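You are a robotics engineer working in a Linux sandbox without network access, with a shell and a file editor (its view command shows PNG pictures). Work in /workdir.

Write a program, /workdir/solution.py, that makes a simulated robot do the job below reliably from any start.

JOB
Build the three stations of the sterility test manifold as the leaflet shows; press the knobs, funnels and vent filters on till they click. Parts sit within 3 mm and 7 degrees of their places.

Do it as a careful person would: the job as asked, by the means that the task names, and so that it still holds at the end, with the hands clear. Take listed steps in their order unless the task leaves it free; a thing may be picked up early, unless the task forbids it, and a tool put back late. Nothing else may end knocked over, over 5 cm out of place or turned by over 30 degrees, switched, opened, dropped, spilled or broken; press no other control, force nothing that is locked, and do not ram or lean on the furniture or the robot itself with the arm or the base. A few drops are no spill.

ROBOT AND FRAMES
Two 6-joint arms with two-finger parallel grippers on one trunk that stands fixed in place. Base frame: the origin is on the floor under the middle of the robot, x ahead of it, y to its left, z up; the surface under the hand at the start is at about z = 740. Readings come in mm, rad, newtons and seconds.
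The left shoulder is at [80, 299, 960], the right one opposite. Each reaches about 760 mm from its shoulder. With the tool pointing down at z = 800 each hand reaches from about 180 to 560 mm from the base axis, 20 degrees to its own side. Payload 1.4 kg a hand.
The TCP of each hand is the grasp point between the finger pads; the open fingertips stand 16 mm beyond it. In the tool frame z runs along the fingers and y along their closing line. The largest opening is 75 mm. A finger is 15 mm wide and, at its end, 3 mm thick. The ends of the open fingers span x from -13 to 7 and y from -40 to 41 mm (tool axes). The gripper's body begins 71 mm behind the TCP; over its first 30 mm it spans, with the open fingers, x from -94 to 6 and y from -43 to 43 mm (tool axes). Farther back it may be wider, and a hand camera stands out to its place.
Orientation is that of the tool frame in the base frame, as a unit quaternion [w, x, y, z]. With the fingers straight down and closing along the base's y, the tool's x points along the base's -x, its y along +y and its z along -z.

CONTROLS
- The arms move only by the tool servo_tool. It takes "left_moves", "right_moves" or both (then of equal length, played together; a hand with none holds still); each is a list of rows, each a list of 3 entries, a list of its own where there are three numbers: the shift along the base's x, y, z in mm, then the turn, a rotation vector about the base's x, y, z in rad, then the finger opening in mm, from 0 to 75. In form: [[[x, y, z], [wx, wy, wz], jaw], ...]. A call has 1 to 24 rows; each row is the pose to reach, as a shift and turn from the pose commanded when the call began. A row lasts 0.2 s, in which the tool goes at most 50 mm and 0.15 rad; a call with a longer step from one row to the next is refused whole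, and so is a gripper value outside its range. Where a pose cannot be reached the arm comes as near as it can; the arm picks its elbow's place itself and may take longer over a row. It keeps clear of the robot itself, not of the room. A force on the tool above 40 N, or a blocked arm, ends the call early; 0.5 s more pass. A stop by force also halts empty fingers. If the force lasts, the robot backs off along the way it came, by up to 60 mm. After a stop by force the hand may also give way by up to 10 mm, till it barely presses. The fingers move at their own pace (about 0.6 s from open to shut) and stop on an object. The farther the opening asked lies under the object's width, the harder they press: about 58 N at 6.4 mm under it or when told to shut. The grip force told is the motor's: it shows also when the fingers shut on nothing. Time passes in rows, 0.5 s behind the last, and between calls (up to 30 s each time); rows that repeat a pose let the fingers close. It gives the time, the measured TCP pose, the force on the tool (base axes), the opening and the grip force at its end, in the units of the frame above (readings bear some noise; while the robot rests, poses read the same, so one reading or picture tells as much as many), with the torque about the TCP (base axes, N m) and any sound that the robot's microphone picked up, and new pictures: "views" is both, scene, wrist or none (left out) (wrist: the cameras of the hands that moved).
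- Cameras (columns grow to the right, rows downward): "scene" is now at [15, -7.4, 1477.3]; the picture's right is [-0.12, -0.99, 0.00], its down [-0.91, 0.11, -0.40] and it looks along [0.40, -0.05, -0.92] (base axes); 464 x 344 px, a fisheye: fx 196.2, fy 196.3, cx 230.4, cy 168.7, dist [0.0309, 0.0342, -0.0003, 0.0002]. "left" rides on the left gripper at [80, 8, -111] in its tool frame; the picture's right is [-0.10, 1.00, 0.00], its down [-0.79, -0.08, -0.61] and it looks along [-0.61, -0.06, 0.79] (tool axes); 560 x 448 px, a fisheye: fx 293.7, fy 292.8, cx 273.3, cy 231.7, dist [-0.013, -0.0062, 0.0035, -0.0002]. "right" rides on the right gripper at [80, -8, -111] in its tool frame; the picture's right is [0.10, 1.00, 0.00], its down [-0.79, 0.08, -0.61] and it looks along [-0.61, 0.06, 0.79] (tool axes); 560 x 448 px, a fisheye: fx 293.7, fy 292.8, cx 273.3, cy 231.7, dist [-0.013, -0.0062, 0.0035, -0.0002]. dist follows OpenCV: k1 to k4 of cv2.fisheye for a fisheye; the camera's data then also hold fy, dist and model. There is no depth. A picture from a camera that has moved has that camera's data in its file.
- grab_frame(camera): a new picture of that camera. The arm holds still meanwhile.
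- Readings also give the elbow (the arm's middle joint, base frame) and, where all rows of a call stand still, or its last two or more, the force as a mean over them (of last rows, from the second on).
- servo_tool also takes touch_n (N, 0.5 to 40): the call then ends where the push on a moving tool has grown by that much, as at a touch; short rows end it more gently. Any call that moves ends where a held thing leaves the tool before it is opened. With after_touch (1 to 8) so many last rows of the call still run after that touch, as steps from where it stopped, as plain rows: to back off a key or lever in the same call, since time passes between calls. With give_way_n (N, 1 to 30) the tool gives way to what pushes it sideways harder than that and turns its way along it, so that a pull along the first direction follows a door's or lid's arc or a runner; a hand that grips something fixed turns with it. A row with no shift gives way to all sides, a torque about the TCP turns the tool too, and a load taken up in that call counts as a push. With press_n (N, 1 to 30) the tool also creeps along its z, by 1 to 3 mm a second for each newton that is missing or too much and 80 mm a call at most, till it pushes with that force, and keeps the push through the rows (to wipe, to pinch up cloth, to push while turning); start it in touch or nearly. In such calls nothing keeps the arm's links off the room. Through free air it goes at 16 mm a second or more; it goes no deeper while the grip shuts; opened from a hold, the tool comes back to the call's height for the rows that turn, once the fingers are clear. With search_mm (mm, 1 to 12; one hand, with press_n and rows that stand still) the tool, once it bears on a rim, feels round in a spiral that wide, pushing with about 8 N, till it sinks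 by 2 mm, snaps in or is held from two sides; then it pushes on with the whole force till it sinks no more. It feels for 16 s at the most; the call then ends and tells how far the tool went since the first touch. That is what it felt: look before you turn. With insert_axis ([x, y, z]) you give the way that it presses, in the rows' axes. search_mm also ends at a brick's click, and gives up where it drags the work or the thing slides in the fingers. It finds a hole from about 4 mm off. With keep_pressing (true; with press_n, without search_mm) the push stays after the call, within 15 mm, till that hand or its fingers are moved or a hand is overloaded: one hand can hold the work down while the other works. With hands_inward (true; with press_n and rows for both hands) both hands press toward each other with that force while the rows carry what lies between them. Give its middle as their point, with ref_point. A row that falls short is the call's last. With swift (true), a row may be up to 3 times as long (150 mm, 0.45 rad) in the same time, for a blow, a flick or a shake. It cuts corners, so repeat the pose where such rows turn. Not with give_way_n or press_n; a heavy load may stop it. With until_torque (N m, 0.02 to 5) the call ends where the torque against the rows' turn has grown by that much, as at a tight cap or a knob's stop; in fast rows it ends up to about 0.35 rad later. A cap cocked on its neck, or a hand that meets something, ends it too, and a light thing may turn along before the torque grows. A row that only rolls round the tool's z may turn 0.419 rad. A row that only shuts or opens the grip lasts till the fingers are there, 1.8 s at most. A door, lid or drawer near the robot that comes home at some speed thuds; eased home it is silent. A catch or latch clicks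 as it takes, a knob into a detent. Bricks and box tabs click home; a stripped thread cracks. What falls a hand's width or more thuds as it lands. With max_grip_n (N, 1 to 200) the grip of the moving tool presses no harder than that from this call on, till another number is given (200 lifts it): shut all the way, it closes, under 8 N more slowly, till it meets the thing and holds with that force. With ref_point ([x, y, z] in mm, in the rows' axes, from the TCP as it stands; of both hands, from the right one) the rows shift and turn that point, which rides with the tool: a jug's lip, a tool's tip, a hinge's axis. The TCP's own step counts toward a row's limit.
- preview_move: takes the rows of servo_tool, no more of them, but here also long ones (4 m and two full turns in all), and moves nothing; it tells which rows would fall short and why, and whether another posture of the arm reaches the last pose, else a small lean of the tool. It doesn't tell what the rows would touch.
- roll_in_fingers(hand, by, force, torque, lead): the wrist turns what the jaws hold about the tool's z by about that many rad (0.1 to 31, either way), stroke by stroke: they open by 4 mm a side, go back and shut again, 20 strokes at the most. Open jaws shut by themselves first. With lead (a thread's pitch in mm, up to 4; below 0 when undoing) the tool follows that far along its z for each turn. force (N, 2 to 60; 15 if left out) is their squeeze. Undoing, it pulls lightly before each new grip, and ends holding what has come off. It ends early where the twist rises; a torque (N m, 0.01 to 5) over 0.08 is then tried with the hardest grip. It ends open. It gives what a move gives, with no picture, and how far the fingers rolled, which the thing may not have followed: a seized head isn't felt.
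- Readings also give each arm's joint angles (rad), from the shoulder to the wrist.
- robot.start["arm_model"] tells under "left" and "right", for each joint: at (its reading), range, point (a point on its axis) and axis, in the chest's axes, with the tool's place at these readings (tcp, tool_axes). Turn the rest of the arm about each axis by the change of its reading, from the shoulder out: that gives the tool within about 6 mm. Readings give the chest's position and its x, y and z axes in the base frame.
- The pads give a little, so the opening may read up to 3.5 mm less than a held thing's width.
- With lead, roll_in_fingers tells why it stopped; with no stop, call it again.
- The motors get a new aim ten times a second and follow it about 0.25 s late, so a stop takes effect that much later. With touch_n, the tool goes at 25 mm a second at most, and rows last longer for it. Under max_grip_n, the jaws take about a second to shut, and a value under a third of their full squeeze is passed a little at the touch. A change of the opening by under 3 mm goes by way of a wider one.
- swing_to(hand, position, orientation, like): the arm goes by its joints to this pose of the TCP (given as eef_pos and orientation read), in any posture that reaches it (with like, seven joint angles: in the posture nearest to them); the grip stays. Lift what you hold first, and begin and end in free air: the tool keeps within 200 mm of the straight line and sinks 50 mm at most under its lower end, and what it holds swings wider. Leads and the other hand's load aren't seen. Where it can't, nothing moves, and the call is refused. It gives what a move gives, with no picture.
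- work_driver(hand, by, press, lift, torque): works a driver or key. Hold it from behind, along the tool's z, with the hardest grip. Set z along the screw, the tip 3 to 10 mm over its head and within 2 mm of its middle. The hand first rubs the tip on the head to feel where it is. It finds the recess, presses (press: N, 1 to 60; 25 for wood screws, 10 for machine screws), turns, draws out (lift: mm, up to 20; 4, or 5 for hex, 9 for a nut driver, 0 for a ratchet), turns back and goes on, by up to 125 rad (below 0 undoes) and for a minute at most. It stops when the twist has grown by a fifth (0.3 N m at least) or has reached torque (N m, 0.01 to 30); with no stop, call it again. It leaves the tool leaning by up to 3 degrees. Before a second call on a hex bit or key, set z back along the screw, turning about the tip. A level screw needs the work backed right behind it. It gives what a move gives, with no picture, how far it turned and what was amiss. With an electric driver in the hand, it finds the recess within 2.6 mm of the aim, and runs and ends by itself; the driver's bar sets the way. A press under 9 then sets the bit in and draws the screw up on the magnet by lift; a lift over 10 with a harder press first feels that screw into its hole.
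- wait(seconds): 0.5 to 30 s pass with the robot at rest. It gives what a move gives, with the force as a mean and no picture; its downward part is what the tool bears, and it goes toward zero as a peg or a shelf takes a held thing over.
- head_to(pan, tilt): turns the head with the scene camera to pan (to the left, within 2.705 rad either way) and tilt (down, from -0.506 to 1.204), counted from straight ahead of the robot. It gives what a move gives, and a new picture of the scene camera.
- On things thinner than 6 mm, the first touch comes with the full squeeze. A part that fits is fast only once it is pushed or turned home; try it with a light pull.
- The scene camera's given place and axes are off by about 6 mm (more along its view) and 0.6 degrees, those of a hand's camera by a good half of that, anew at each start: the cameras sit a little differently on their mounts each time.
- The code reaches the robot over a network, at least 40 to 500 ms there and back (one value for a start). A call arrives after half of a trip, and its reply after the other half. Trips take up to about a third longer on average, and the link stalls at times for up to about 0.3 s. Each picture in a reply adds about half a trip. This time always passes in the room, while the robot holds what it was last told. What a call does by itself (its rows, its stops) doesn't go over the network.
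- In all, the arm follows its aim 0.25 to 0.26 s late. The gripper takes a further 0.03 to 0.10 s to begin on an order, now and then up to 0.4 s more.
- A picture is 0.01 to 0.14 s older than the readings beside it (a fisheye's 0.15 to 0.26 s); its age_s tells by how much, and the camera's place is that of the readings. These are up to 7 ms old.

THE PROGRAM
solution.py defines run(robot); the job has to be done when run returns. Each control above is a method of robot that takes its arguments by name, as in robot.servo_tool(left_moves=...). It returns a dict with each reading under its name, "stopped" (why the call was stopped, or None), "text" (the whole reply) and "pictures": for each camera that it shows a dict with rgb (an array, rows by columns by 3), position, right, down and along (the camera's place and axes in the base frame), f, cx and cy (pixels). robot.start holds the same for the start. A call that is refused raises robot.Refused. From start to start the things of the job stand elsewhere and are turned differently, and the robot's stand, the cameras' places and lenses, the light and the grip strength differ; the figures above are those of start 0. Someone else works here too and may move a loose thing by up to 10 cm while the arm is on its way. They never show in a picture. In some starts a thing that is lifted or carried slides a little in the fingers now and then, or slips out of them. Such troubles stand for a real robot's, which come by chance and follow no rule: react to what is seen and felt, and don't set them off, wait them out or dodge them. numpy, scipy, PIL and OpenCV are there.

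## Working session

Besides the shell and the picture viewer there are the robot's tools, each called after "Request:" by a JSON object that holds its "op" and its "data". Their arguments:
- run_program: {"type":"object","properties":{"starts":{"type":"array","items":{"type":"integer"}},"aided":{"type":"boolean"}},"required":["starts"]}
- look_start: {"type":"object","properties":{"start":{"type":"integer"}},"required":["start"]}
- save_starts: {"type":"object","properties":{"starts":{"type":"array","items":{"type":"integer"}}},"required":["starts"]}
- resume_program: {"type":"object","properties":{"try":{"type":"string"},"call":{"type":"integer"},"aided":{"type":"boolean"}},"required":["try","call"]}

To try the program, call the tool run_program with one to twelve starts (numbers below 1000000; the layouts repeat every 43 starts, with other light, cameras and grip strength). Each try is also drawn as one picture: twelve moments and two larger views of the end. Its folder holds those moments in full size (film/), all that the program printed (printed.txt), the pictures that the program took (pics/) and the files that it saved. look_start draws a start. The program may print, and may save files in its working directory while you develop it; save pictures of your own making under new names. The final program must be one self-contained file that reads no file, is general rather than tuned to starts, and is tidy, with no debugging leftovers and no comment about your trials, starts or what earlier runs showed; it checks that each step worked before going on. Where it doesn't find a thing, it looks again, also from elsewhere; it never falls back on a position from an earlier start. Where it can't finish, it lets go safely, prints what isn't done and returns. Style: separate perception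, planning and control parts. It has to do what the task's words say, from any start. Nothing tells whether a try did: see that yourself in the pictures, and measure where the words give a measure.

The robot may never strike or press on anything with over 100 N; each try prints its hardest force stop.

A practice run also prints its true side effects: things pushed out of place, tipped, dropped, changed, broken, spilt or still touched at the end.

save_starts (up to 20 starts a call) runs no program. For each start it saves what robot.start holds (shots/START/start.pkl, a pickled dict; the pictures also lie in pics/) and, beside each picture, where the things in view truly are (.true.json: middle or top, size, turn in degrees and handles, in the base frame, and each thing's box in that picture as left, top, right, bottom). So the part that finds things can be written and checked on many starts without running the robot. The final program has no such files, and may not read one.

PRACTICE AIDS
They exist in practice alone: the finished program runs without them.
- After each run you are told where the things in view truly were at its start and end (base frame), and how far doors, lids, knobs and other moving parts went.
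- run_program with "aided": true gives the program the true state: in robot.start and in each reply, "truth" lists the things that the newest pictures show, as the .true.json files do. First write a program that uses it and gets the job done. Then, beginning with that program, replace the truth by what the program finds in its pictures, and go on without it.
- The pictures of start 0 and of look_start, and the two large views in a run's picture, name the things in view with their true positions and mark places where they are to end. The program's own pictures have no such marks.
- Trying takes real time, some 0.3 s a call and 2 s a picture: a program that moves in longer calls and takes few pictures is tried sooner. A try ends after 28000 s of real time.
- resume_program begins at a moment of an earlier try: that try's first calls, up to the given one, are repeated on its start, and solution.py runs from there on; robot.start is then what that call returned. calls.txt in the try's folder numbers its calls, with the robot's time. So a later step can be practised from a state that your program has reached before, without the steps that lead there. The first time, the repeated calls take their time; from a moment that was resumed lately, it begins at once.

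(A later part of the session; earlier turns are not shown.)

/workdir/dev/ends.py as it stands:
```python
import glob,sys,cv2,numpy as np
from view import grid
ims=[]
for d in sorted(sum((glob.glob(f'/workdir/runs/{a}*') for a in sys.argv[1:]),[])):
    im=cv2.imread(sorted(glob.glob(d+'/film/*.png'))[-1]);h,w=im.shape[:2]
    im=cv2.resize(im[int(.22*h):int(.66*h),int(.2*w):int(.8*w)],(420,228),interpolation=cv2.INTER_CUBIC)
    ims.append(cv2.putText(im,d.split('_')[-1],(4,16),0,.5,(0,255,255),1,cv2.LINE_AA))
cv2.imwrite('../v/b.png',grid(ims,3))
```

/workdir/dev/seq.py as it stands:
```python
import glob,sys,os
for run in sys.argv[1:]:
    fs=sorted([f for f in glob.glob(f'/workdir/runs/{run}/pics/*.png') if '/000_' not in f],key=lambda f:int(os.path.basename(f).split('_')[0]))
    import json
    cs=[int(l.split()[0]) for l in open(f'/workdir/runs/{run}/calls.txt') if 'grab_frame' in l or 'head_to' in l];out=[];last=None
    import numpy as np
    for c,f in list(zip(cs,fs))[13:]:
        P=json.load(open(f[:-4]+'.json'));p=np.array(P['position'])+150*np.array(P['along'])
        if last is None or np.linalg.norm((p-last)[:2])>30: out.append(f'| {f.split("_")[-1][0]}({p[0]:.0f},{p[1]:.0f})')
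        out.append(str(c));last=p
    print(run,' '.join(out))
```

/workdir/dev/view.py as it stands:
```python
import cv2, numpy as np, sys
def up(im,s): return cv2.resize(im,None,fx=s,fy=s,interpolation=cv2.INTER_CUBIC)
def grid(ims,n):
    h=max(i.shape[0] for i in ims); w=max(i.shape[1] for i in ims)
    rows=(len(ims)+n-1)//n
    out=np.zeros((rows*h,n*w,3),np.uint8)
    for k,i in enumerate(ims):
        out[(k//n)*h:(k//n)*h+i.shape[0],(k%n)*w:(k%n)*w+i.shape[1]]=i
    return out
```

View /workdir/v/a.png

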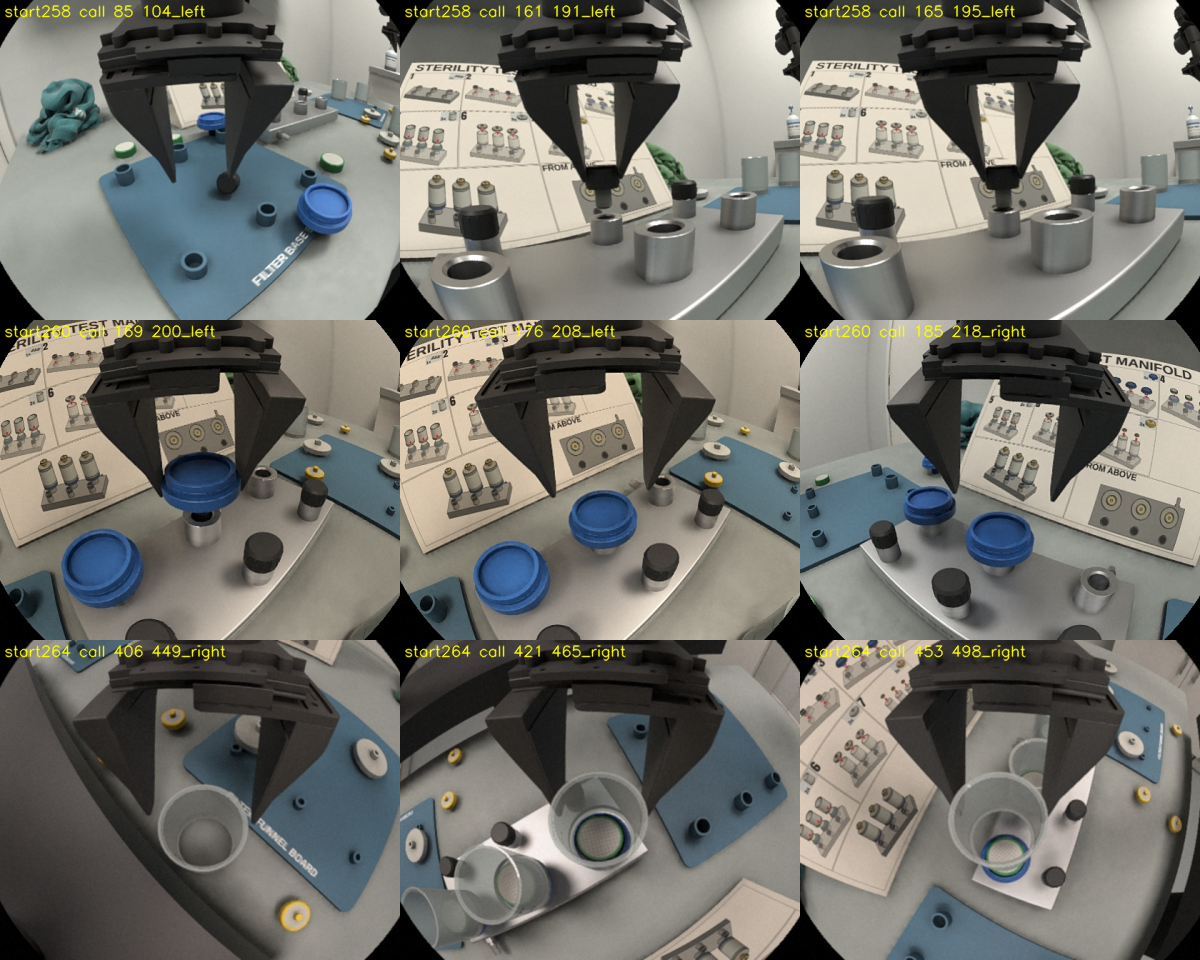

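Request:
{"op": "run_program", "data": {"starts": [270,271,272,273,274,275,276,277,278,279,280,281]}}

```text
start 270: the program ran to its end; ended at 981 s after 608 calls; force stops 0; side effects: none; picture: runs/032_start270/film.png
truly, at the start (base frame, mm): filter manifold middle [480.0, 0.0, 766.0], turned -90.0 degrees; filter base middle [425.0, 483.0, 758.0], turned 5.0 degrees; membrane disc middle [347.0, 393.0, 753.0], turned 47.0 degrees; funnel lid middle [604.0, -329.0, 756.0], turned 179.0 degrees; filter base middle [454.0, 181.0, 764.0], turned 71.0 degrees; membrane disc middle [613.0, 356.0, 747.0], turned -58.0 degrees; funnel lid middle [336.0, -275.0, 758.0], turned -131.0 degrees; filter base middle [583.0, 218.0, 764.0], turned 115.0 degrees; membrane disc middle [674.0, 435.0, 747.0], turned 8.0 degrees; funnel lid middle [505.0, -488.0, 752.0], turned 110.0 degrees; valve knob middle [276.0, 199.0, 755.0], turned 81.0 degrees; filter funnel middle [590.0, -43.0, 774.0], turned 83.0 degrees; vent filter middle [314.0, 88.0, 752.0], turned 81.0 degrees; valve knob middle [439.0, 269.0, 761.0], turned 169.0 degrees; filter funnel middle [630.0, -470.0, 774.0], turned 28.0 degrees; vent filter middle [335.0, -44.0, 752.0], turned -72.0 degrees
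truly, at the end (base frame, mm): filter manifold middle [480.0, 0.0, 766.0], turned -90.0 degrees; filter base middle [490.0, 85.0, 791.0], turned -44.0 degrees; funnel lid middle [490.0, 0.0, 875.0], turned -149.0 degrees; filter base middle [490.0, -85.0, 791.0], turned 72.0 degrees; funnel lid middle [490.0, 85.0, 875.0], turned -147.0 degrees; filter base middle [490.0, 0.0, 791.0], turned 83.0 degrees; funnel lid middle [490.0, -85.0, 875.0], turned 158.0 degrees; valve knob middle [432.0, -85.0, 787.0], turned 95.0 degrees; filter funnel middle [490.0, 85.0, 835.0], turned 83.0 degrees; vent filter middle [490.0, 85.0, 891.0], turned 120.0 degrees; valve knob middle [432.0, 85.0, 787.0], turned 137.0 degrees; filter funnel middle [490.0, 0.0, 835.0], turned 100.0 degrees; vent filter middle [490.0, -85.0, 891.0], turned -112.0 degrees; valve knob middle [432.0, 0.0, 787.0], turned 108.0 degrees; filter funnel middle [490.0, -85.0, 835.0], turned 154.0 degrees; vent filter middle [490.0, 0.0, 891.0], turned -35.0 degrees

start 271: the program ran to its end; ended at 928 s after 570 calls; force stops 0; side effects: none; picture: runs/032_start271/film.png
truly, at the start (base frame, mm): filter manifold middle [408.0, 48.0, 766.0], turned -106.0 degrees; filter base middle [510.0, 459.0, 758.0], turned -92.0 degrees; membrane disc middle [357.0, 459.0, 751.0], turned -27.0 degrees; funnel lid middle [334.0, -251.0, 758.0], turned 107.0 degrees; filter base middle [438.0, 472.0, 758.0], turned 176.0 degrees; membrane disc middle [353.0, 381.0, 753.0], turned 45.0 degrees; funnel lid middle [253.0, -407.0, 752.0], turned -168.0 degrees; filter base middle [206.0, 108.0, 758.0], turned -53.0 degrees; membrane disc middle [553.0, 387.0, 747.0], turned -117.0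 degrees; funnel lid middle [203.0, -209.0, 752.0], turned 96.0 degrees; valve knob middle [477.0, 296.0, 761.0], turned 76.0 degrees; filter funnel middle [497.0, -224.0, 778.0], turned -121.0 degrees; vent filter middle [266.0, -186.0, 758.0], turned 27.0 degrees; valve knob middle [340.0, 559.0, 755.0], turned 97.0 degrees; filter funnel middle [347.0, -358.0, 779.0], turned -179.0 degrees; vent filter middle [365.0, -443.0, 752.0], turned -5.0 degrees
truly, at the end (base frame, mm): filter manifold middle [408.0, 48.0, 766.0], turned -106.0 degrees; filter base middle [440.0, 127.0, 791.0], turned -131.0 degrees; funnel lid middle [394.0, -38.0, 875.0], turned 132.0 degrees; filter base middle [417.0, 45.0, 791.0], turned 88.0 degrees; funnel lid middle [417.0, 45.0, 875.0], turned -32.0 degrees; filter base middle [394.0, -37.0, 791.0], turned 123.0 degrees; funnel lid middle [439.0, 127.0, 875.0], turned -66.0 degrees; valve knob middle [361.0, 61.0, 787.0], turned 51.0 degrees; filter funnel middle [417.0, 45.0, 835.0], turned -81.0 degrees; vent filter middle [439.0, 127.0, 891.0], turned 89.0 degrees; valve knob middle [384.0, 142.0, 787.0], turned 25.0 degrees; filter funnel middle [440.0, 127.0, 835.0], turned -75.0 degrees; vent filter middle [394.0, -38.0, 891.0], turned 82.0 degrees; valve knob middle [338.0, -21.0, 787.0], turned -64.0 degrees; filter funnel middle [394.0, -37.0, 835.0], turned -74.0 degrees; vent filter middle [417.0, 45.0, 891.0], turned 94.0 degrees
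the left arm stopped: out of reach

start 272: the program ran to its end; ended at 937 s after 527 calls; force stops 0; side effects: none; picture: runs/032_start272/film.png
truly, at the start (base frame, mm): filter manifold middle [474.0, -11.0, 766.0], turned 169.0 degrees; filter base middle [551.0, 281.0, 765.0], turned -102.0 degrees; membrane disc middle [466.0, 188.0, 753.0], turned -179.0 degrees; funnel lid middle [494.0, -386.0, 758.0], turned -2.0 degrees; filter base middle [501.0, 428.0, 758.0], turned 138.0 degrees; membrane disc middle [642.0, 268.0, 747.0], turned 24.0 degrees; funnel lid middle [571.0, -255.0, 758.0], turned 121.0 degrees; filter base middle [299.0, 224.0, 758.0], turned 156.0 degrees; membrane disc middle [296.0, 411.0, 747.0], turned -2.0 degrees; funnel lid middle [296.0, -379.0, 752.0], turned 11.0 degrees; valve knob middle [554.0, 192.0, 761.0], turned -57.0 degrees; filter funnel middle [359.0, -147.0, 774.0], turned 94.0 degrees; vent filter middle [464.0, -171.0, 752.0], turned -1.0 degrees; valve knob middle [348.0, 360.0, 755.0], turned -18.0 degrees; filter funnel middle [366.0, -468.0, 778.0], turned 160.0 degrees; vent filter middle [368.0, -376.0, 758.0], turned 93.0 degrees
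truly, at the end (base frame, mm): filter manifold middle [474.0, -11.0, 766.0], turned 169.0 degrees; filter base middle [471.0, -21.0, 791.0], turned -102.0 degrees; membrane disc middle [471.0, -21.0, 811.0], turned 158.0 degrees; funnel lid middle [388.0, -4.0, 875.0], turned 53.0 degrees; membrane disc middle [555.0, -38.0, 811.0], turned -16.0 degrees; funnel lid middle [472.0, -20.0, 875.0], turned 145.0 degrees; filter base middle [555.0, -37.0, 791.0], turned 132.0 degrees; funnel lid middle [555.0, -37.0, 875.0], turned 99.0 degrees; valve knob middle [483.0, 36.0, 787.0], turned -42.0 degrees; filter funnel middle [388.0, -5.0, 835.0], turned 102.0 degrees; vent filter middle [472.0, -20.0, 891.0], turned 31.0 degrees; filter funnel middle [471.0, -21.0, 835.0], turned -128.0 degrees; vent filter middle [388.0, -4.0, 891.0], turned 165.0 degrees; valve knob middle [566.0, 19.0, 787.0], turned 61.0 degrees; filter funnel middle [555.0, -37.0, 835.0], turned 53.0 degrees; filter funnel board middle [460.0, -330.0, 747.0], turned -90.0 degrees

start 273: the program ran to its end; ended at 981 s after 574 calls; force stops 0; side effects: none; picture: runs/032_start273/film.png
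truly, at the start (base frame, mm): filter manifold middle [260.0, -42.0, 766.0], turned -101.0 degrees; filter base middle [328.0, 181.0, 764.0], turned -110.0 degrees; membrane disc middle [342.0, 275.0, 753.0], turned 31.0 degrees; funnel lid middle [446.0, -523.0, 752.0], turned -31.0 degrees; filter base middle [498.0, 239.0, 758.0], turned -96.0 degrees; membrane disc middle [488.0, 14.0, 747.0], turned -53.0 degrees; funnel lid middle [189.0, -381.0, 752.0], turned 101.0 degrees; filter base middle [217.0, 135.0, 757.0], turned 22.0 degrees; membrane disc middle [450.0, -67.0, 747.0], turned -23.0 degrees; funnel lid middle [360.0, -415.0, 758.0], turned -90.0 degrees; valve knob middle [405.0, 89.0, 755.0], turned -34.0 degrees; filter funnel middle [294.0, -542.0, 774.0], turned 27.0 degrees; vent filter middle [392.0, 5.0, 752.0], turned -165.0 degrees; valve knob middle [192.0, 303.0, 755.0], turned -73.0 degrees; filter funnel middle [452.0, -263.0, 780.0], turned 76.0 degrees; vent filter middle [190.0, -254.0, 752.0], turned 31.0 degrees
truly, at the end (base frame, mm): filter manifold middle [260.0, -42.0, 766.0], turned -101.0 degrees; filter base middle [286.0, 40.0, 791.0], turned -150.0 degrees; membrane disc middle [285.0, 39.0, 811.0], turned -16.0 degrees; funnel lid middle [269.0, -43.0, 875.0], turned 66.0 degrees; filter base middle [270.0, -43.0, 791.0], turned -160.0 degrees; membrane disc middle [270.0, -43.0, 811.0], turned -77.0 degrees; funnel lid middle [286.0, 40.0, 875.0], turned -131.0 degrees; filter base middle [254.0, -127.0, 791.0], turned 88.0 degrees; membrane disc middle [253.0, -127.0, 811.0], turned -14.0 degrees; funnel lid middle [254.0, -127.0, 875.0], turned -25.0 degrees; valve knob middle [229.0, 51.0, 787.0], turned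 -50.0 degrees; filter funnel middle [270.0, -43.0, 835.0], turned 123.0 degrees; vent filter middle [269.0, -43.0, 891.0], turned -173.0 degrees; valve knob middle [197.0, -116.0, 787.0], turned -82.0 degrees; filter funnel middle [254.0, -127.0, 835.0], turned 116.0 degrees; vent filter middle [286.0, 40.0, 891.0], turned -129.0 degrees

start 274: the program ran to its end; ended at 1244 s after 602 calls; force stops 0; side effects: none; picture: runs/032_start274/film.png
truly, at the start (base frame, mm): filter manifold middle [406.0, -50.0, 766.0], turned -13.0 degrees; filter base middle [357.0, 357.0, 764.0], turned -162.0 degrees; membrane disc middle [478.0, 456.0, 747.0], turned 150.0 degrees; funnel lid middle [324.0, -407.0, 756.0], turned -49.0 degrees; filter base middle [363.0, 251.0, 764.0], turned -163.0 degrees; membrane disc middle [358.0, 441.0, 747.0], turned -62.0 degrees; funnel lid middle [420.0, -502.0, 752.0], turned 36.0 degrees; filter base middle [613.0, 229.0, 757.0], turned -18.0 degrees; membrane disc middle [650.0, 390.0, 747.0], turned -81.0 degrees; funnel lid middle [319.0, -288.0, 756.0], turned -63.0 degrees; valve knob middle [375.0, 78.0, 752.0], turned -180.0 degrees; filter funnel middle [545.0, -195.0, 780.0], turned -90.0 degrees; vent filter middle [395.0, -341.0, 758.0], turned 11.0 degrees; valve knob middle [283.0, 183.0, 755.0], turned 7.0 degrees; filter funnel middle [631.0, -348.0, 774.0], turned -36.0 degrees; vent filter middle [369.0, -203.0, 757.0], turned 8.0 degrees
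truly, at the end (base frame, mm): filter manifold middle [406.0, -50.0, 766.0], turned -13.0 degrees; filter base middle [325.0, -22.0, 791.0], turned 118.0 degrees; funnel lid middle [409.0, -40.0, 875.0], turned -41.0 degrees; filter base middle [408.0, -40.0, 791.0], turned 125.0 degrees; membrane disc middle [408.0, -40.0, 811.0], turned -149.0 degrees; funnel lid middle [325.0, -21.0, 875.0], turned 117.0 degrees; filter base middle [491.0, -59.0, 791.0], turned -84.0 degrees; membrane disc middle [492.0, -60.0, 811.0], turned -128.0 degrees; funnel lid middle [491.0, -59.0, 875.0], turned -78.0 degrees; valve knob middle [478.0, -116.0, 787.0], turned -21.0 degrees; filter funnel middle [325.0, -22.0, 835.0], turned -42.0 degrees; vent filter middle [325.0, -21.0, 891.0], turned 28.0 degrees; valve knob middle [395.0, -97.0, 787.0], turned -23.0 degrees; filter funnel middle [491.0, -59.0, 835.0], turned -20.0 degrees; vent filter middle [491.0, -59.0, 891.0], turned 128.0 degrees; valve knob middle [312.0, -78.0, 787.0], turned -147.0 degrees

start 275: the program ran to its end; ended at 1283 s after 713 calls; force stops 0; side effects: none; picture: runs/032_start275/film.png
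truly, at the start (base frame, mm): filter manifold middle [547.0, 57.0, 766.0], turned -90.0 degrees; filter base middle [411.0, 529.0, 758.0], turned 75.0 degrees; membrane disc middle [488.0, 378.0, 753.0], turned 163.0 degrees; funnel lid middle [475.0, -325.0, 758.0], turned -44.0 degrees; filter base middle [772.0, 439.0, 758.0], turned -1.0 degrees; membrane disc middle [746.0, 302.0, 747.0], turned -174.0 degrees; funnel lid middle [412.0, -414.0, 752.0], turned 73.0 degrees; filter base middle [422.0, 128.0, 758.0], turned 17.0 degrees; membrane disc middle [338.0, 114.0, 747.0], turned -141.0 degrees; funnel lid middle [590.0, -440.0, 752.0], turned -176.0 degrees; valve knob middle [397.0, 370.0, 761.0], turned -12.0 degrees; filter funnel middle [346.0, -148.0, 774.0], turned 102.0 degrees; vent filter middle [671.0, -203.0, 752.0], turned 139.0 degrees; valve knob middle [456.0, 312.0, 761.0], turned -128.0 degrees; filter funnel middle [449.0, -199.0, 780.0], turned 146.0 degrees; vent filter middle [345.0, -38.0, 752.0], turned 21.0 degrees
truly, at the end (base frame, mm): filter manifold middle [547.0, 57.0, 766.0], turned -90.0 degrees; filter base middle [557.0, 142.0, 791.0], turned 20.0 degrees; funnel lid middle [556.0, 142.0, 875.0], turned 19.0 degrees; filter base middle [558.0, -28.0, 791.0], turned -27.0 degrees; funnel lid middle [558.0, -28.0, 875.0], turned 130.0 degrees; filter base middle [558.0, 56.0, 791.0], turned 17.0 degrees; funnel lid middle [558.0, 56.0, 875.0], turned -128.0 degrees; valve knob middle [499.0, 142.0, 787.0], turned -44.0 degrees; filter funnel middle [557.0, 142.0, 835.0], turned 150.0 degrees; valve knob middle [499.0, -28.0, 787.0], turned -137.0 degrees; filter funnel middle [558.0, 56.0, 835.0], turned -175.0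 degrees; vent filter middle [556.0, 142.0, 891.0], turned 77.0 degrees; valve knob middle [499.0, 57.0, 787.0], turned 159.0 degrees; filter funnel middle [558.0, -28.0, 835.0], turned -136.0 degrees; vent filter middle [558.0, 56.0, 891.0], turned 166.0 degrees; filter base board middle [510.0, 330.0, 753.0], turned -90.0 degrees
the fingers do not get round the membrane disc
the membrane disc was not gripped
things have moved round the membrane disc
no membrane disc can be gripped where it lies
the fingers do not get round the filter funnel

start 276: the program ran to its end; ended at 1051 s after 554 calls; force stops 0; side effects: none; picture: runs/032_start276/film.png
truly, at the start (base frame, mm): filter manifold middle [493.0, -57.0, 766.0], turned -94.0 degrees; filter base middle [570.0, 387.0, 757.0], turned 104.0 degrees; membrane disc middle [404.0, 282.0, 753.0], turned -96.0 degrees; funnel lid middle [460.0, -245.0, 758.0], turned -90.0 degrees; filter base middle [295.0, 199.0, 758.0], turned -19.0 degrees; membrane disc middle [537.0, 115.0, 753.0], turned -149.0 degrees; funnel lid middle [460.0, -330.0, 758.0], turned -90.0 degrees; filter base middle [367.0, 419.0, 758.0], turned -147.0 degrees; membrane disc middle [313.0, -121.0, 747.0], turned -59.0 degrees; funnel lid middle [422.0, -540.0, 752.0], turned 9.0 degrees; valve knob middle [328.0, 286.0, 755.0], turned -89.0 degrees; filter funnel middle [561.0, -295.0, 780.0], turned 157.0 degrees; vent filter middle [354.0, -352.0, 758.0], turned 73.0 degrees; valve knob middle [599.0, 87.0, 755.0], turned -95.0 degrees; filter funnel middle [304.0, -242.0, 774.0], turned 57.0 degrees; valve knob middle [281.0, -34.0, 755.0], turned 124.0 degrees
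truly, at the end (base frame, mm): filter manifold middle [493.0, -57.0, 766.0], turned -94.0 degrees; filter base middle [503.0, -57.0, 791.0], turned -8.0 degrees; membrane disc middle [509.0, 27.0, 811.0], turned -105.0 degrees; funnel lid middle [509.0, 28.0, 875.0], turned -50.0 degrees; filter base middle [497.0, -142.0, 791.0], turned -58.0 degrees; membrane disc middle [503.0, -58.0, 811.0], turned -109.0 degrees; funnel lid middle [497.0, -141.0, 875.0], turned -66.0 degrees; filter base middle [509.0, 27.0, 791.0], turned 156.0 degrees; membrane disc middle [498.0, -141.0, 811.0], turned -74.0 degrees; funnel lid middle [503.0, -57.0, 875.0], turned 65.0 degrees; valve knob middle [451.0, 32.0, 787.0], turned -136.0 degrees; filter funnel middle [503.0, -57.0, 835.0], turned -163.0 degrees; vent filter middle [497.0, -141.0, 891.0], turned 113.0 degrees; valve knob middle [445.0, -53.0, 787.0], turned -112.0 degrees; filter funnel middle [497.0, -142.0, 835.0], turned 65.0 degrees; vent filter middle [509.0, 28.0, 891.0], turned 37.0 degrees

start 277: the program ran to its end; ended at 896 s after 572 calls; force stops 0; side effects: none; picture: runs/032_start277/film.png
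truly, at the start (base frame, mm): filter manifold middle [410.0, 36.0, 766.0], turned -90.0 degrees; filter base middle [646.0, 477.0, 758.0], turned -131.0 degrees; membrane disc middle [454.0, 502.0, 747.0], turned 52.0 degrees; funnel lid middle [266.0, -220.0, 756.0], turned -166.0 degrees; filter base middle [320.0, 312.0, 764.0], turned -155.0 degrees; membrane disc middle [370.0, 491.0, 747.0], turned -163.0 degrees; funnel lid middle [521.0, -151.0, 758.0], turned 22.0 degrees; filter base middle [279.0, 107.0, 758.0], turned 31.0 degrees; membrane disc middle [550.0, 58.0, 747.0], turned 125.0 degrees; funnel lid middle [590.0, -267.0, 752.0], turned -36.0 degrees; valve knob middle [417.0, 381.0, 761.0], turned 115.0 degrees; filter funnel middle [284.0, -62.0, 774.0], turned 117.0 degrees; vent filter middle [255.0, -292.0, 752.0], turned 17.0 degrees; valve knob middle [564.0, 311.0, 755.0], turned 0.0 degrees; filter funnel middle [416.0, -456.0, 774.0], turned 117.0 degrees; vent filter middle [504.0, -400.0, 752.0], turned 50.0 degrees
truly, at the end (base frame, mm): filter manifold middle [410.0, 36.0, 766.0], turned -90.0 degrees; filter base middle [420.0, 36.0, 791.0], turned 172.0 degrees; funnel lid middle [420.0, 121.0, 875.0], turned -111.0 degrees; filter base middle [419.0, 122.0, 791.0], turned 141.0 degrees; funnel lid middle [420.0, -49.0, 875.0], turned 37.0 degrees; filter base middle [420.0, -49.0, 791.0], turned 0.0 degrees; funnel lid middle [419.0, 35.0, 875.0], turned 4.0 degrees; valve knob middle [361.0, 121.0, 787.0], turned 68.0 degrees; filter funnel middle [419.0, 122.0, 835.0], turned 132.0 degrees; vent filter middle [420.0, 121.0, 891.0], turned -6.0 degrees; valve knob middle [362.0, 36.0, 787.0], turned -41.0 degrees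; filter funnel middle [420.0, -49.0, 835.0], turned -156.0 degrees; vent filter middle [420.0, -49.0, 891.0], turned 106.0 degrees; valve knob middle [363.0, -49.0, 787.0], turned 27.0 degrees; filter funnel middle [420.0, 36.0, 835.0], turned -105.0 degrees; vent filter middle [419.0, 35.0, 891.0], turned 12.0 degrees

start 278: the program ran to its end; ended at 926 s after 561 calls; force stops 0; side effects: none; picture: runs/032_start278/film.png
truly, at the start (base frame, mm): filter manifold middle [479.0, -96.0, 766.0], turned -85.0 degrees; filter base middle [605.0, 194.0, 758.0], turned 59.0 degrees; membrane disc middle [628.0, 337.0, 747.0], turned -110.0 degrees; funnel lid middle [634.0, -365.0, 752.0], turned -153.0 degrees; filter base middle [313.0, 361.0, 758.0], turned 35.0 degrees; membrane disc middle [370.0, 246.0, 753.0], turned 64.0 degrees; funnel lid middle [422.0, -291.0, 758.0], turned 65.0 degrees; filter base middle [488.0, 204.0, 765.0], turned 129.0 degrees; membrane disc middle [247.0, 125.0, 747.0], turned -178.0 degrees; funnel lid middle [502.0, -452.0, 758.0], turned -8.0 degrees; valve knob middle [313.0, 69.0, 761.0], turned -63.0 degrees; filter funnel middle [243.0, -338.0, 774.0], turned 93.0 degrees; vent filter middle [258.0, -516.0, 752.0], turned 104.0 degrees; valve knob middle [281.0, -46.0, 755.0], turned -20.0 degrees; filter funnel middle [274.0, -143.0, 774.0], turned 126.0 degrees; vent filter middle [275.0, -458.0, 751.0], turned -80.0 degrees
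truly, at the end (base frame, mm): filter manifold middle [479.0, -96.0, 766.0], turned -85.0 degrees; filter base middle [489.0, -96.0, 791.0], turned 34.0 degrees; membrane disc middle [489.0, -96.0, 811.0], turned -153.0 degrees; funnel lid middle [480.0, -10.0, 875.0], turned -105.0 degrees; filter base middle [497.0, -180.0, 791.0], turned -76.0 degrees; membrane disc middle [480.0, -10.0, 811.0], turned 32.0 degrees; funnel lid middle [498.0, -180.0, 875.0], turned 73.0 degrees; filter base middle [481.0, -11.0, 791.0], turned 144.0 degrees; membrane disc middle [498.0, -181.0, 811.0], turned 127.0 degrees; funnel lid middle [488.0, -95.0, 875.0], turned 33.0 degrees; valve knob middle [431.0, -101.0, 787.0], turned -86.0 degrees; filter funnel middle [489.0, -96.0, 835.0], turned -172.0 degrees; vent filter middle [498.0, -180.0, 891.0], turned 119.0 degrees; valve knob middle [440.0, -186.0, 787.0], turned -60.0 degrees; filter funnel middle [497.0, -180.0, 835.0], turned 165.0 degrees; vent filter middle [480.0, -10.0, 891.0], turned 89.0 degrees
things have moved round the filter funnel

start 279: the program ran to its end; ended at 866 s after 578 calls; force stops 0; side effects: none; picture: runs/032_start279/film.png
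truly, at the start (base frame, mm): filter manifold middle [481.0, 55.0, 766.0], turned -87.0 degrees; filter base middle [319.0, 112.0, 758.0], turned 86.0 degrees; membrane disc middle [449.0, 537.0, 747.0], turned 143.0 degrees; funnel lid middle [458.0, -175.0, 758.0], turned -52.0 degrees; filter base middle [353.0, 399.0, 764.0], turned -85.0 degrees; membrane disc middle [449.0, 234.0, 753.0], turned 63.0 degrees; funnel lid middle [453.0, -292.0, 758.0], turned -94.0 degrees; filter base middle [621.0, 514.0, 758.0], turned -56.0 degrees; membrane disc middle [742.0, 398.0, 747.0], turned 63.0 degrees; funnel lid middle [353.0, -227.0, 759.0], turned -175.0 degrees; valve knob middle [294.0, 391.0, 755.0], turned 82.0 degrees; filter funnel middle [591.0, -139.0, 779.0], turned 28.0 degrees; vent filter middle [590.0, 84.0, 752.0], turned -94.0 degrees; valve knob middle [290.0, 500.0, 755.0], turned -131.0 degrees; filter funnel middle [354.0, -65.0, 774.0], turned -4.0 degrees; vent filter middle [334.0, 18.0, 752.0], turned 162.0 degrees
truly, at the end (base frame, mm): filter manifold middle [481.0, 55.0, 766.0], turned -87.0 degrees; filter base middle [487.0, 140.0, 791.0], turned 101.0 degrees; funnel lid middle [492.0, 56.0, 875.0], turned -28.0 degrees; filter base middle [491.0, 56.0, 791.0], turned -133.0 degrees; funnel lid middle [495.0, -28.0, 875.0], turned -55.0 degrees; filter base middle [495.0, -29.0, 791.0], turned -117.0 degrees; funnel lid middle [487.0, 140.0, 875.0], turned -144.0 degrees; valve knob middle [438.0, -32.0, 787.0], turned 11.0 degrees; filter funnel middle [491.0, 56.0, 835.0], turned 75.0 degrees; vent filter middle [495.0, -28.0, 891.0], turned -71.0 degrees; valve knob middle [434.0, 53.0, 787.0], turned 149.0 degrees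; filter funnel middle [487.0, 140.0, 835.0], turned 28.0 degrees; vent filter middle [487.0, 140.0, 891.0], turned -167.0 degrees; filter funnel middle [495.0, -29.0, 835.0], turned 98.0 degrees; vent filter middle [492.0, 56.0, 891.0], turned -156.0 degrees; filter base board middle [460.0, 330.0, 753.0], turned -90.0 degrees

start 280: the program ran to its end; ended at 1067 s after 604 calls; force stops 0; side effects: none; picture: runs/032_start280/film.png
truly, at the start (base frame, mm): filter manifold middle [548.0, 12.0, 766.0], turned -88.0 degrees; filter base middle [529.0, 462.0, 758.0], turned 130.0 degrees; membrane disc middle [618.0, 330.0, 753.0], turned -177.0 degrees; funnel lid middle [422.0, -79.0, 752.0], turned 173.0 degrees; filter base middle [348.0, 410.0, 758.0], turned 50.0 degrees; membrane disc middle [553.0, 267.0, 753.0], turned 159.0 degrees; funnel lid middle [368.0, -242.0, 756.0], turned 169.0 degrees; filter base middle [417.0, 40.0, 758.0], turned -127.0 degrees; membrane disc middle [359.0, 228.0, 747.0], turned -139.0 degrees; funnel lid middle [348.0, -346.0, 752.0], turned 135.0 degrees; valve knob middle [533.0, 200.0, 761.0], turned -18.0 degrees; filter funnel middle [684.0, -261.0, 774.0], turned -89.0 degrees; vent filter middle [523.0, -272.0, 758.0], turned 34.0 degrees; valve knob middle [725.0, 314.0, 755.0], turned 156.0 degrees; filter funnel middle [671.0, -423.0, 774.0], turned -104.0 degrees; vent filter middle [476.0, -465.0, 752.0], turned 42.0 degrees
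truly, at the end (base frame, mm): filter manifold middle [548.0, 12.0, 766.0], turned -88.0 degrees; filter base middle [555.0, 97.0, 791.0], turned 88.0 degrees; funnel lid middle [554.0, 97.0, 875.0], turned -163.0 degrees; filter base middle [558.0, 12.0, 791.0], turned 3.0 degrees; funnel lid middle [558.0, 12.0, 875.0], turned -126.0 degrees; filter base middle [561.0, -73.0, 791.0], turned -143.0 degrees; funnel lid middle [561.0, -74.0, 875.0], turned 174.0 degrees; valve knob middle [497.0, 95.0, 787.0], turned -26.0 degrees; filter funnel middle [558.0, 12.0, 835.0], turned -40.0 degrees; vent filter middle [554.0, 97.0, 891.0], turned 105.0 degrees; valve knob middle [503.0, -75.0, 787.0], turned 116.0 degrees; filter funnel middle [561.0, -73.0, 835.0], turned -72.0 degrees; vent filter middle [561.0, -74.0, 891.0], turned 94.0 degrees; valve knob middle [500.0, 10.0, 787.0], turned 76.0 degrees; filter funnel middle [555.0, 97.0, 835.0], turned 65.0 degrees; vent filter middle [558.0, 12.0, 891.0], turned -169.0 degrees
things have moved round the vent filter

start 281: the program ran to its end; ended at 1051 s after 553 calls; force stops 0; side effects: none; picture: runs/032_start281/film.png
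truly, at the start (base frame, mm): filter manifold middle [355.0, 115.0, 766.0], turned 160.0 degrees; filter base middle [479.0, 282.0, 765.0], turned -170.0 degrees; membrane disc middle [554.0, 386.0, 747.0], turned -165.0 degrees; funnel lid middle [402.0, -154.0, 758.0], turned 29.0 degrees; filter base middle [372.0, 302.0, 764.0], turned 144.0 degrees; membrane disc middle [350.0, 445.0, 753.0], turned -137.0 degrees; funnel lid middle [478.0, -62.0, 758.0], turned 66.0 degrees; filter base middle [209.0, 338.0, 758.0], turned -103.0 degrees; membrane disc middle [345.0, 555.0, 747.0], turned 151.0 degrees; funnel lid middle [287.0, -228.0, 758.0], turned 149.0 degrees; valve knob middle [190.0, 404.0, 755.0], turned -178.0 degrees; filter funnel middle [196.0, -283.0, 774.0], turned -157.0 degrees; vent filter middle [320.0, -400.0, 752.0], turned 43.0 degrees; valve knob middle [411.0, 425.0, 761.0], turned -117.0 degrees; filter funnel middle [502.0, -195.0, 778.0], turned 173.0 degrees; vent filter middle [459.0, -358.0, 752.0], turned 79.0 degrees
truly, at the end (base frame, mm): filter manifold middle [355.0, 115.0, 766.0], turned 160.0 degrees; filter base middle [351.0, 105.0, 791.0], turned 133.0 degrees; funnel lid middle [352.0, 106.0, 875.0], turned 61.0 degrees; filter base middle [272.0, 135.0, 791.0], turned 79.0 degrees; funnel lid middle [272.0, 135.0, 875.0], turned 82.0 degrees; funnel lid middle [432.0, 75.0, 875.0], turned -172.0 degrees; valve knob middle [452.0, 130.0, 787.0], turned 23.0 degrees; filter funnel middle [432.0, 75.0, 835.0], turned -37.0 degrees; vent filter middle [352.0, 106.0, 891.0], turned 131.0 degrees; valve knob middle [372.0, 160.0, 787.0], turned -165.0 degrees; filter funnel middle [272.0, 135.0, 835.0], turned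 -131.0 degrees; vent filter middle [272.0, 135.0, 891.0], turned -177.0 degrees; valve knob middle [292.0, 189.0, 787.0], turned 62.0 degrees; filter funnel middle [351.0, 105.0, 835.0], turned 143.0 degrees; vent filter middle [432.0, 75.0, 891.0], turned 38.0 degrees; filter base board middle [360.0, 380.0, 753.0], turned -90.0 degrees
```

```bash
cd /workdir/dev; python3 ends.py 032; python3 mem.py 032; ls -la /workdir/solution.py; wc -l /workdir/solution.py; ls -la /workdir/v/a.png /workdir/v/b.png
```

```text
-rw-r--r-- 1 agent agent 95707 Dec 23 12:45 /workdir/solution.py
1839 /workdir/solution.py
-rw-r--r-- 1 agent agent 1169063 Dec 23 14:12 /workdir/v/a.png
-rw-r--r-- 1 agent agent 1350061 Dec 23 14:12 /workdir/v/b.png
```

View /workdir/v/b.png

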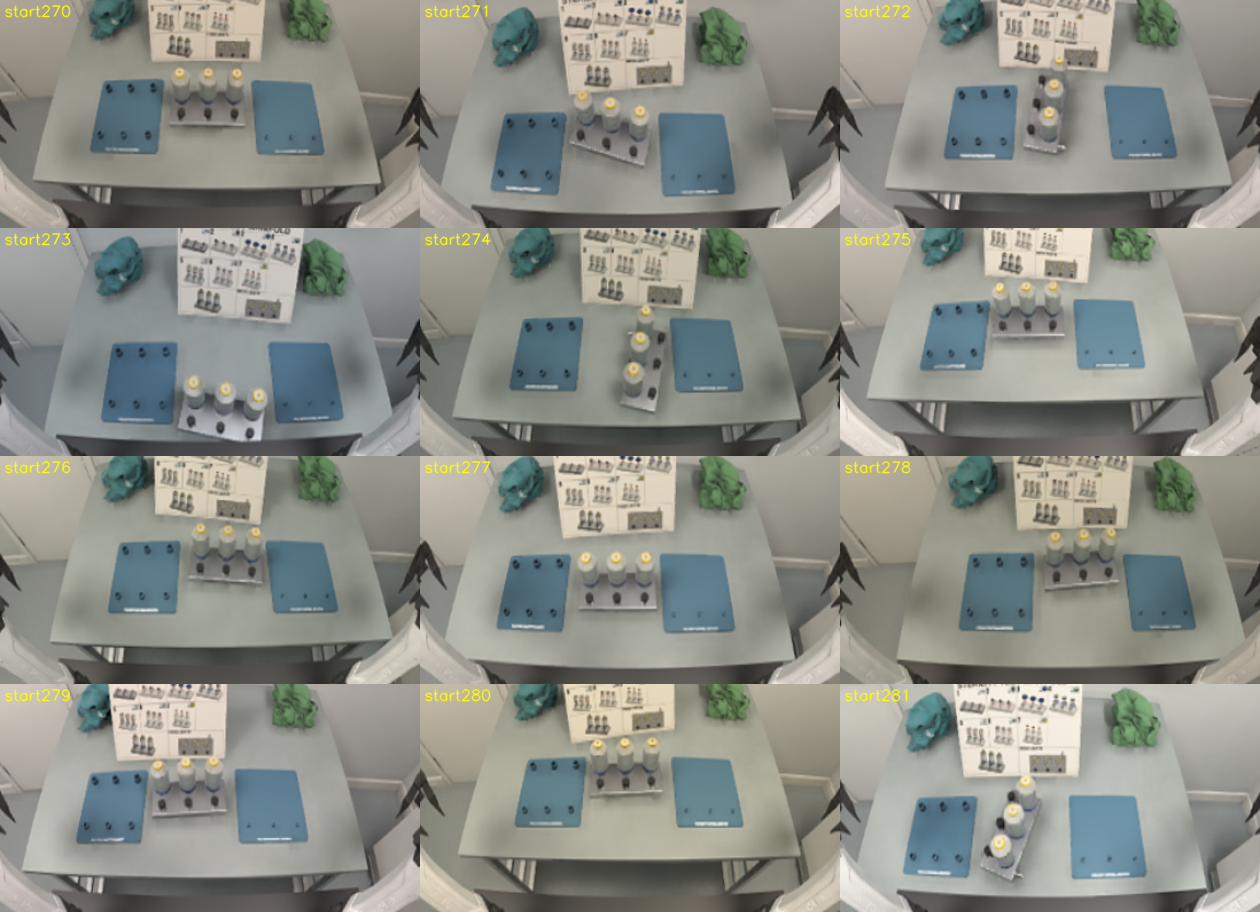

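View /workdir/v/a.png

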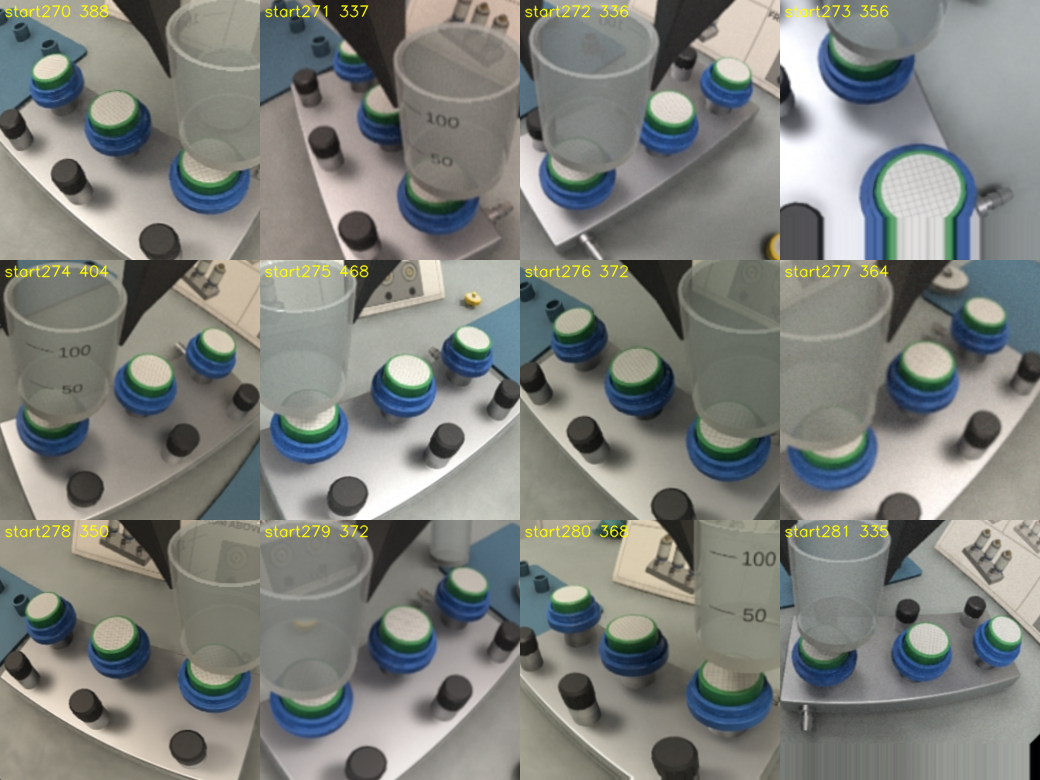

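```bash
cd /workdir/dev; d=$(ls -d /workdir/*/032_start275 2>/dev/null | head -1); echo $d; ls $d; echo ---; cat $d/printed.txt | head -60; echo ---; python3 seq.py 032_start275 | head -80; echo ---; cat pv.py
```

```text
/workdir/runs/032_start275
calls.txt
film
film.png
pics
printed.txt
solution.py
---
the fingers do not get round the membrane disc
the membrane disc was not gripped
things have moved round the membrane disc
no membrane disc can be gripped where it lies
the fingers do not get round the filter funnel
---
032_start275 | l(414,373) 33 36 | l(513,144) 44 47 50 56 | l(363,326) 58 61 | l(513,55) 70 73 76 83 | l(467,305) 85 88 | l(512,-32) 96 99 102 108 | l(426,541) 110 113 | l(572,143) 121 124 127 134 | l(434,120) 136 139 | l(570,55) 147 150 153 160 | l(759,435) 162 165 171 178 | l(550,-24) 187 190 193 197 200 203 206 212 215 | l(346,95) 217 220 | l(573,143) 228 231 234 241 | l(506,384) 243 246 | l(571,57) 254 257 260 267 | l(756,305) 269 272 278 284 289 292 297 302 308 | l(801,278) 310 | s(88,0) 323 | l(323,510) 325 | l(321,178) 327 | l(473,148) 329 | l(497,252) 331 | l(488,473) 334 | l(499,440) 336 | r(321,-435) 339 | r(322,-117) 341 | r(470,-84) 343 | r(498,-188) 345 | r(481,-397) 348 | r(492,-369) 350 | l(327,574) 353 | l(545,569) 355 | l(629,334) 357 | l(546,150) 359 | l(346,81) 361 | l(304,322) 363 | r(323,-495) 366 | r(537,-497) 368 | r(622,-272) 370 | r(516,-91) 372 | r(353,-24) 374 | r(301,-257) 376 | l(731,271) 379 382 | l(567,-31) 390 393 396 403 | l(345,-169) 405 408 415 | l(576,142) 423 426 428 435 | r(577,-313) 438 441 | r(570,-34) 449 452 455 462 | l(452,-214) 466 469 475 481 491 494 | r(570,52) 503 506 509 516 | r(422,-414) 518 521 | r(570,-35) 530 533 536 543 | r(600,-439) 545 548 | r(569,55) 558 561 564 571 | r(485,-324) 573 576 584 | r(423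,18) 592 602 605 | l(571,143) 613 616 618 625 | l(347,-58) 627 630 | l(573,142) 638 641 644 648 653 | l(329,-292) 655 658 665 | l(572,54) 674 677 680 686 | r(681,-200) 689 692 | r(570,-33) 700 703 706 712
---
import glob,sys,cv2,os,numpy as np
from view import grid
ims=[]
for a in sys.argv[1:]:
    run,ns=a.split(':');fs=sorted([f for f in glob.glob(f'/workdir/runs/{run}/pics/*.png') if '/000_' not in f],key=lambda f:int(os.path.basename(f).split('_')[0]))
    fs=dict(zip([int(l.split()[0]) for l in open(f'/workdir/runs/{run}/calls.txt') if 'grab_frame' in l or 'head_to' in l],fs))
    for n in map(int,ns.split(',')):
        k=min(fs,key=lambda k:abs(k-n));im=cv2.resize(cv2.imread(fs[k]),(400,320),interpolation=cv2.INTER_AREA)[::-1,::-1].copy()
        ims.append(cv2.putText(im,f'{run[4:]} call {k} '+os.path.basename(fs[k])[:-4],(4,16),0,.5,(0,255,255),1,cv2.LINE_AA))
cv2.imwrite('../v/a.png',grid(ims,3))
```

```bash
cd /workdir/dev; python3 pv.py 032_start275:269,272,278,284,289,292,297,302,308,310,379,382; sed -n '268,312p' /workdir/runs/032_start275/calls.txt | cut -c1-170; cmp /workdir/solution.py /workdir/runs/032_start275/solution.py && echo same-file
```

```text
268 446.6 s servo_tool
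269 446.8 s grab_frame
270 448.5 s servo_tool
271 449.8 s servo_tool
272 449.9 s grab_frame
273 451.4 s servo_tool
274 452.6 s servo_tool
275 453.6 s servo_tool
276 454.9 s servo_tool
277 456.3 s servo_tool
278 456.4 s grab_frame
279 457.9 s servo_tool
280 459.1 s servo_tool
281 460.2 s servo_tool
282 461.6 s servo_tool
283 463.2 s servo_tool
284 463.4 s grab_frame
285 465.1 s servo_tool
286 466.1 s servo_tool
287 468.2 s servo_tool
288 476.8 s servo_tool
289 476.9 s grab_frame
290 484.2 s servo_tool
291 485.6 s servo_tool
292 485.8 s grab_frame
293 487.8 s servo_tool
294 488.9 s servo_tool
295 490.5 s servo_tool
296 492.0 s servo_tool
297 492.1 s grab_frame
298 493.7 s servo_tool
299 494.8 s servo_tool
300 496.2 s servo_tool
301 497.7 s servo_tool
302 497.8 s grab_frame
303 499.1 s servo_tool
304 500.3 s servo_tool
305 501.8 s servo_tool
306 503.5 s servo_tool
307 511.6 s servo_tool
308 511.7 s grab_frame
309 519.7 s servo_tool
310 519.8 s grab_frame
311 521.5 s servo_tool
312 522.8 s servo_tool
same-file
```

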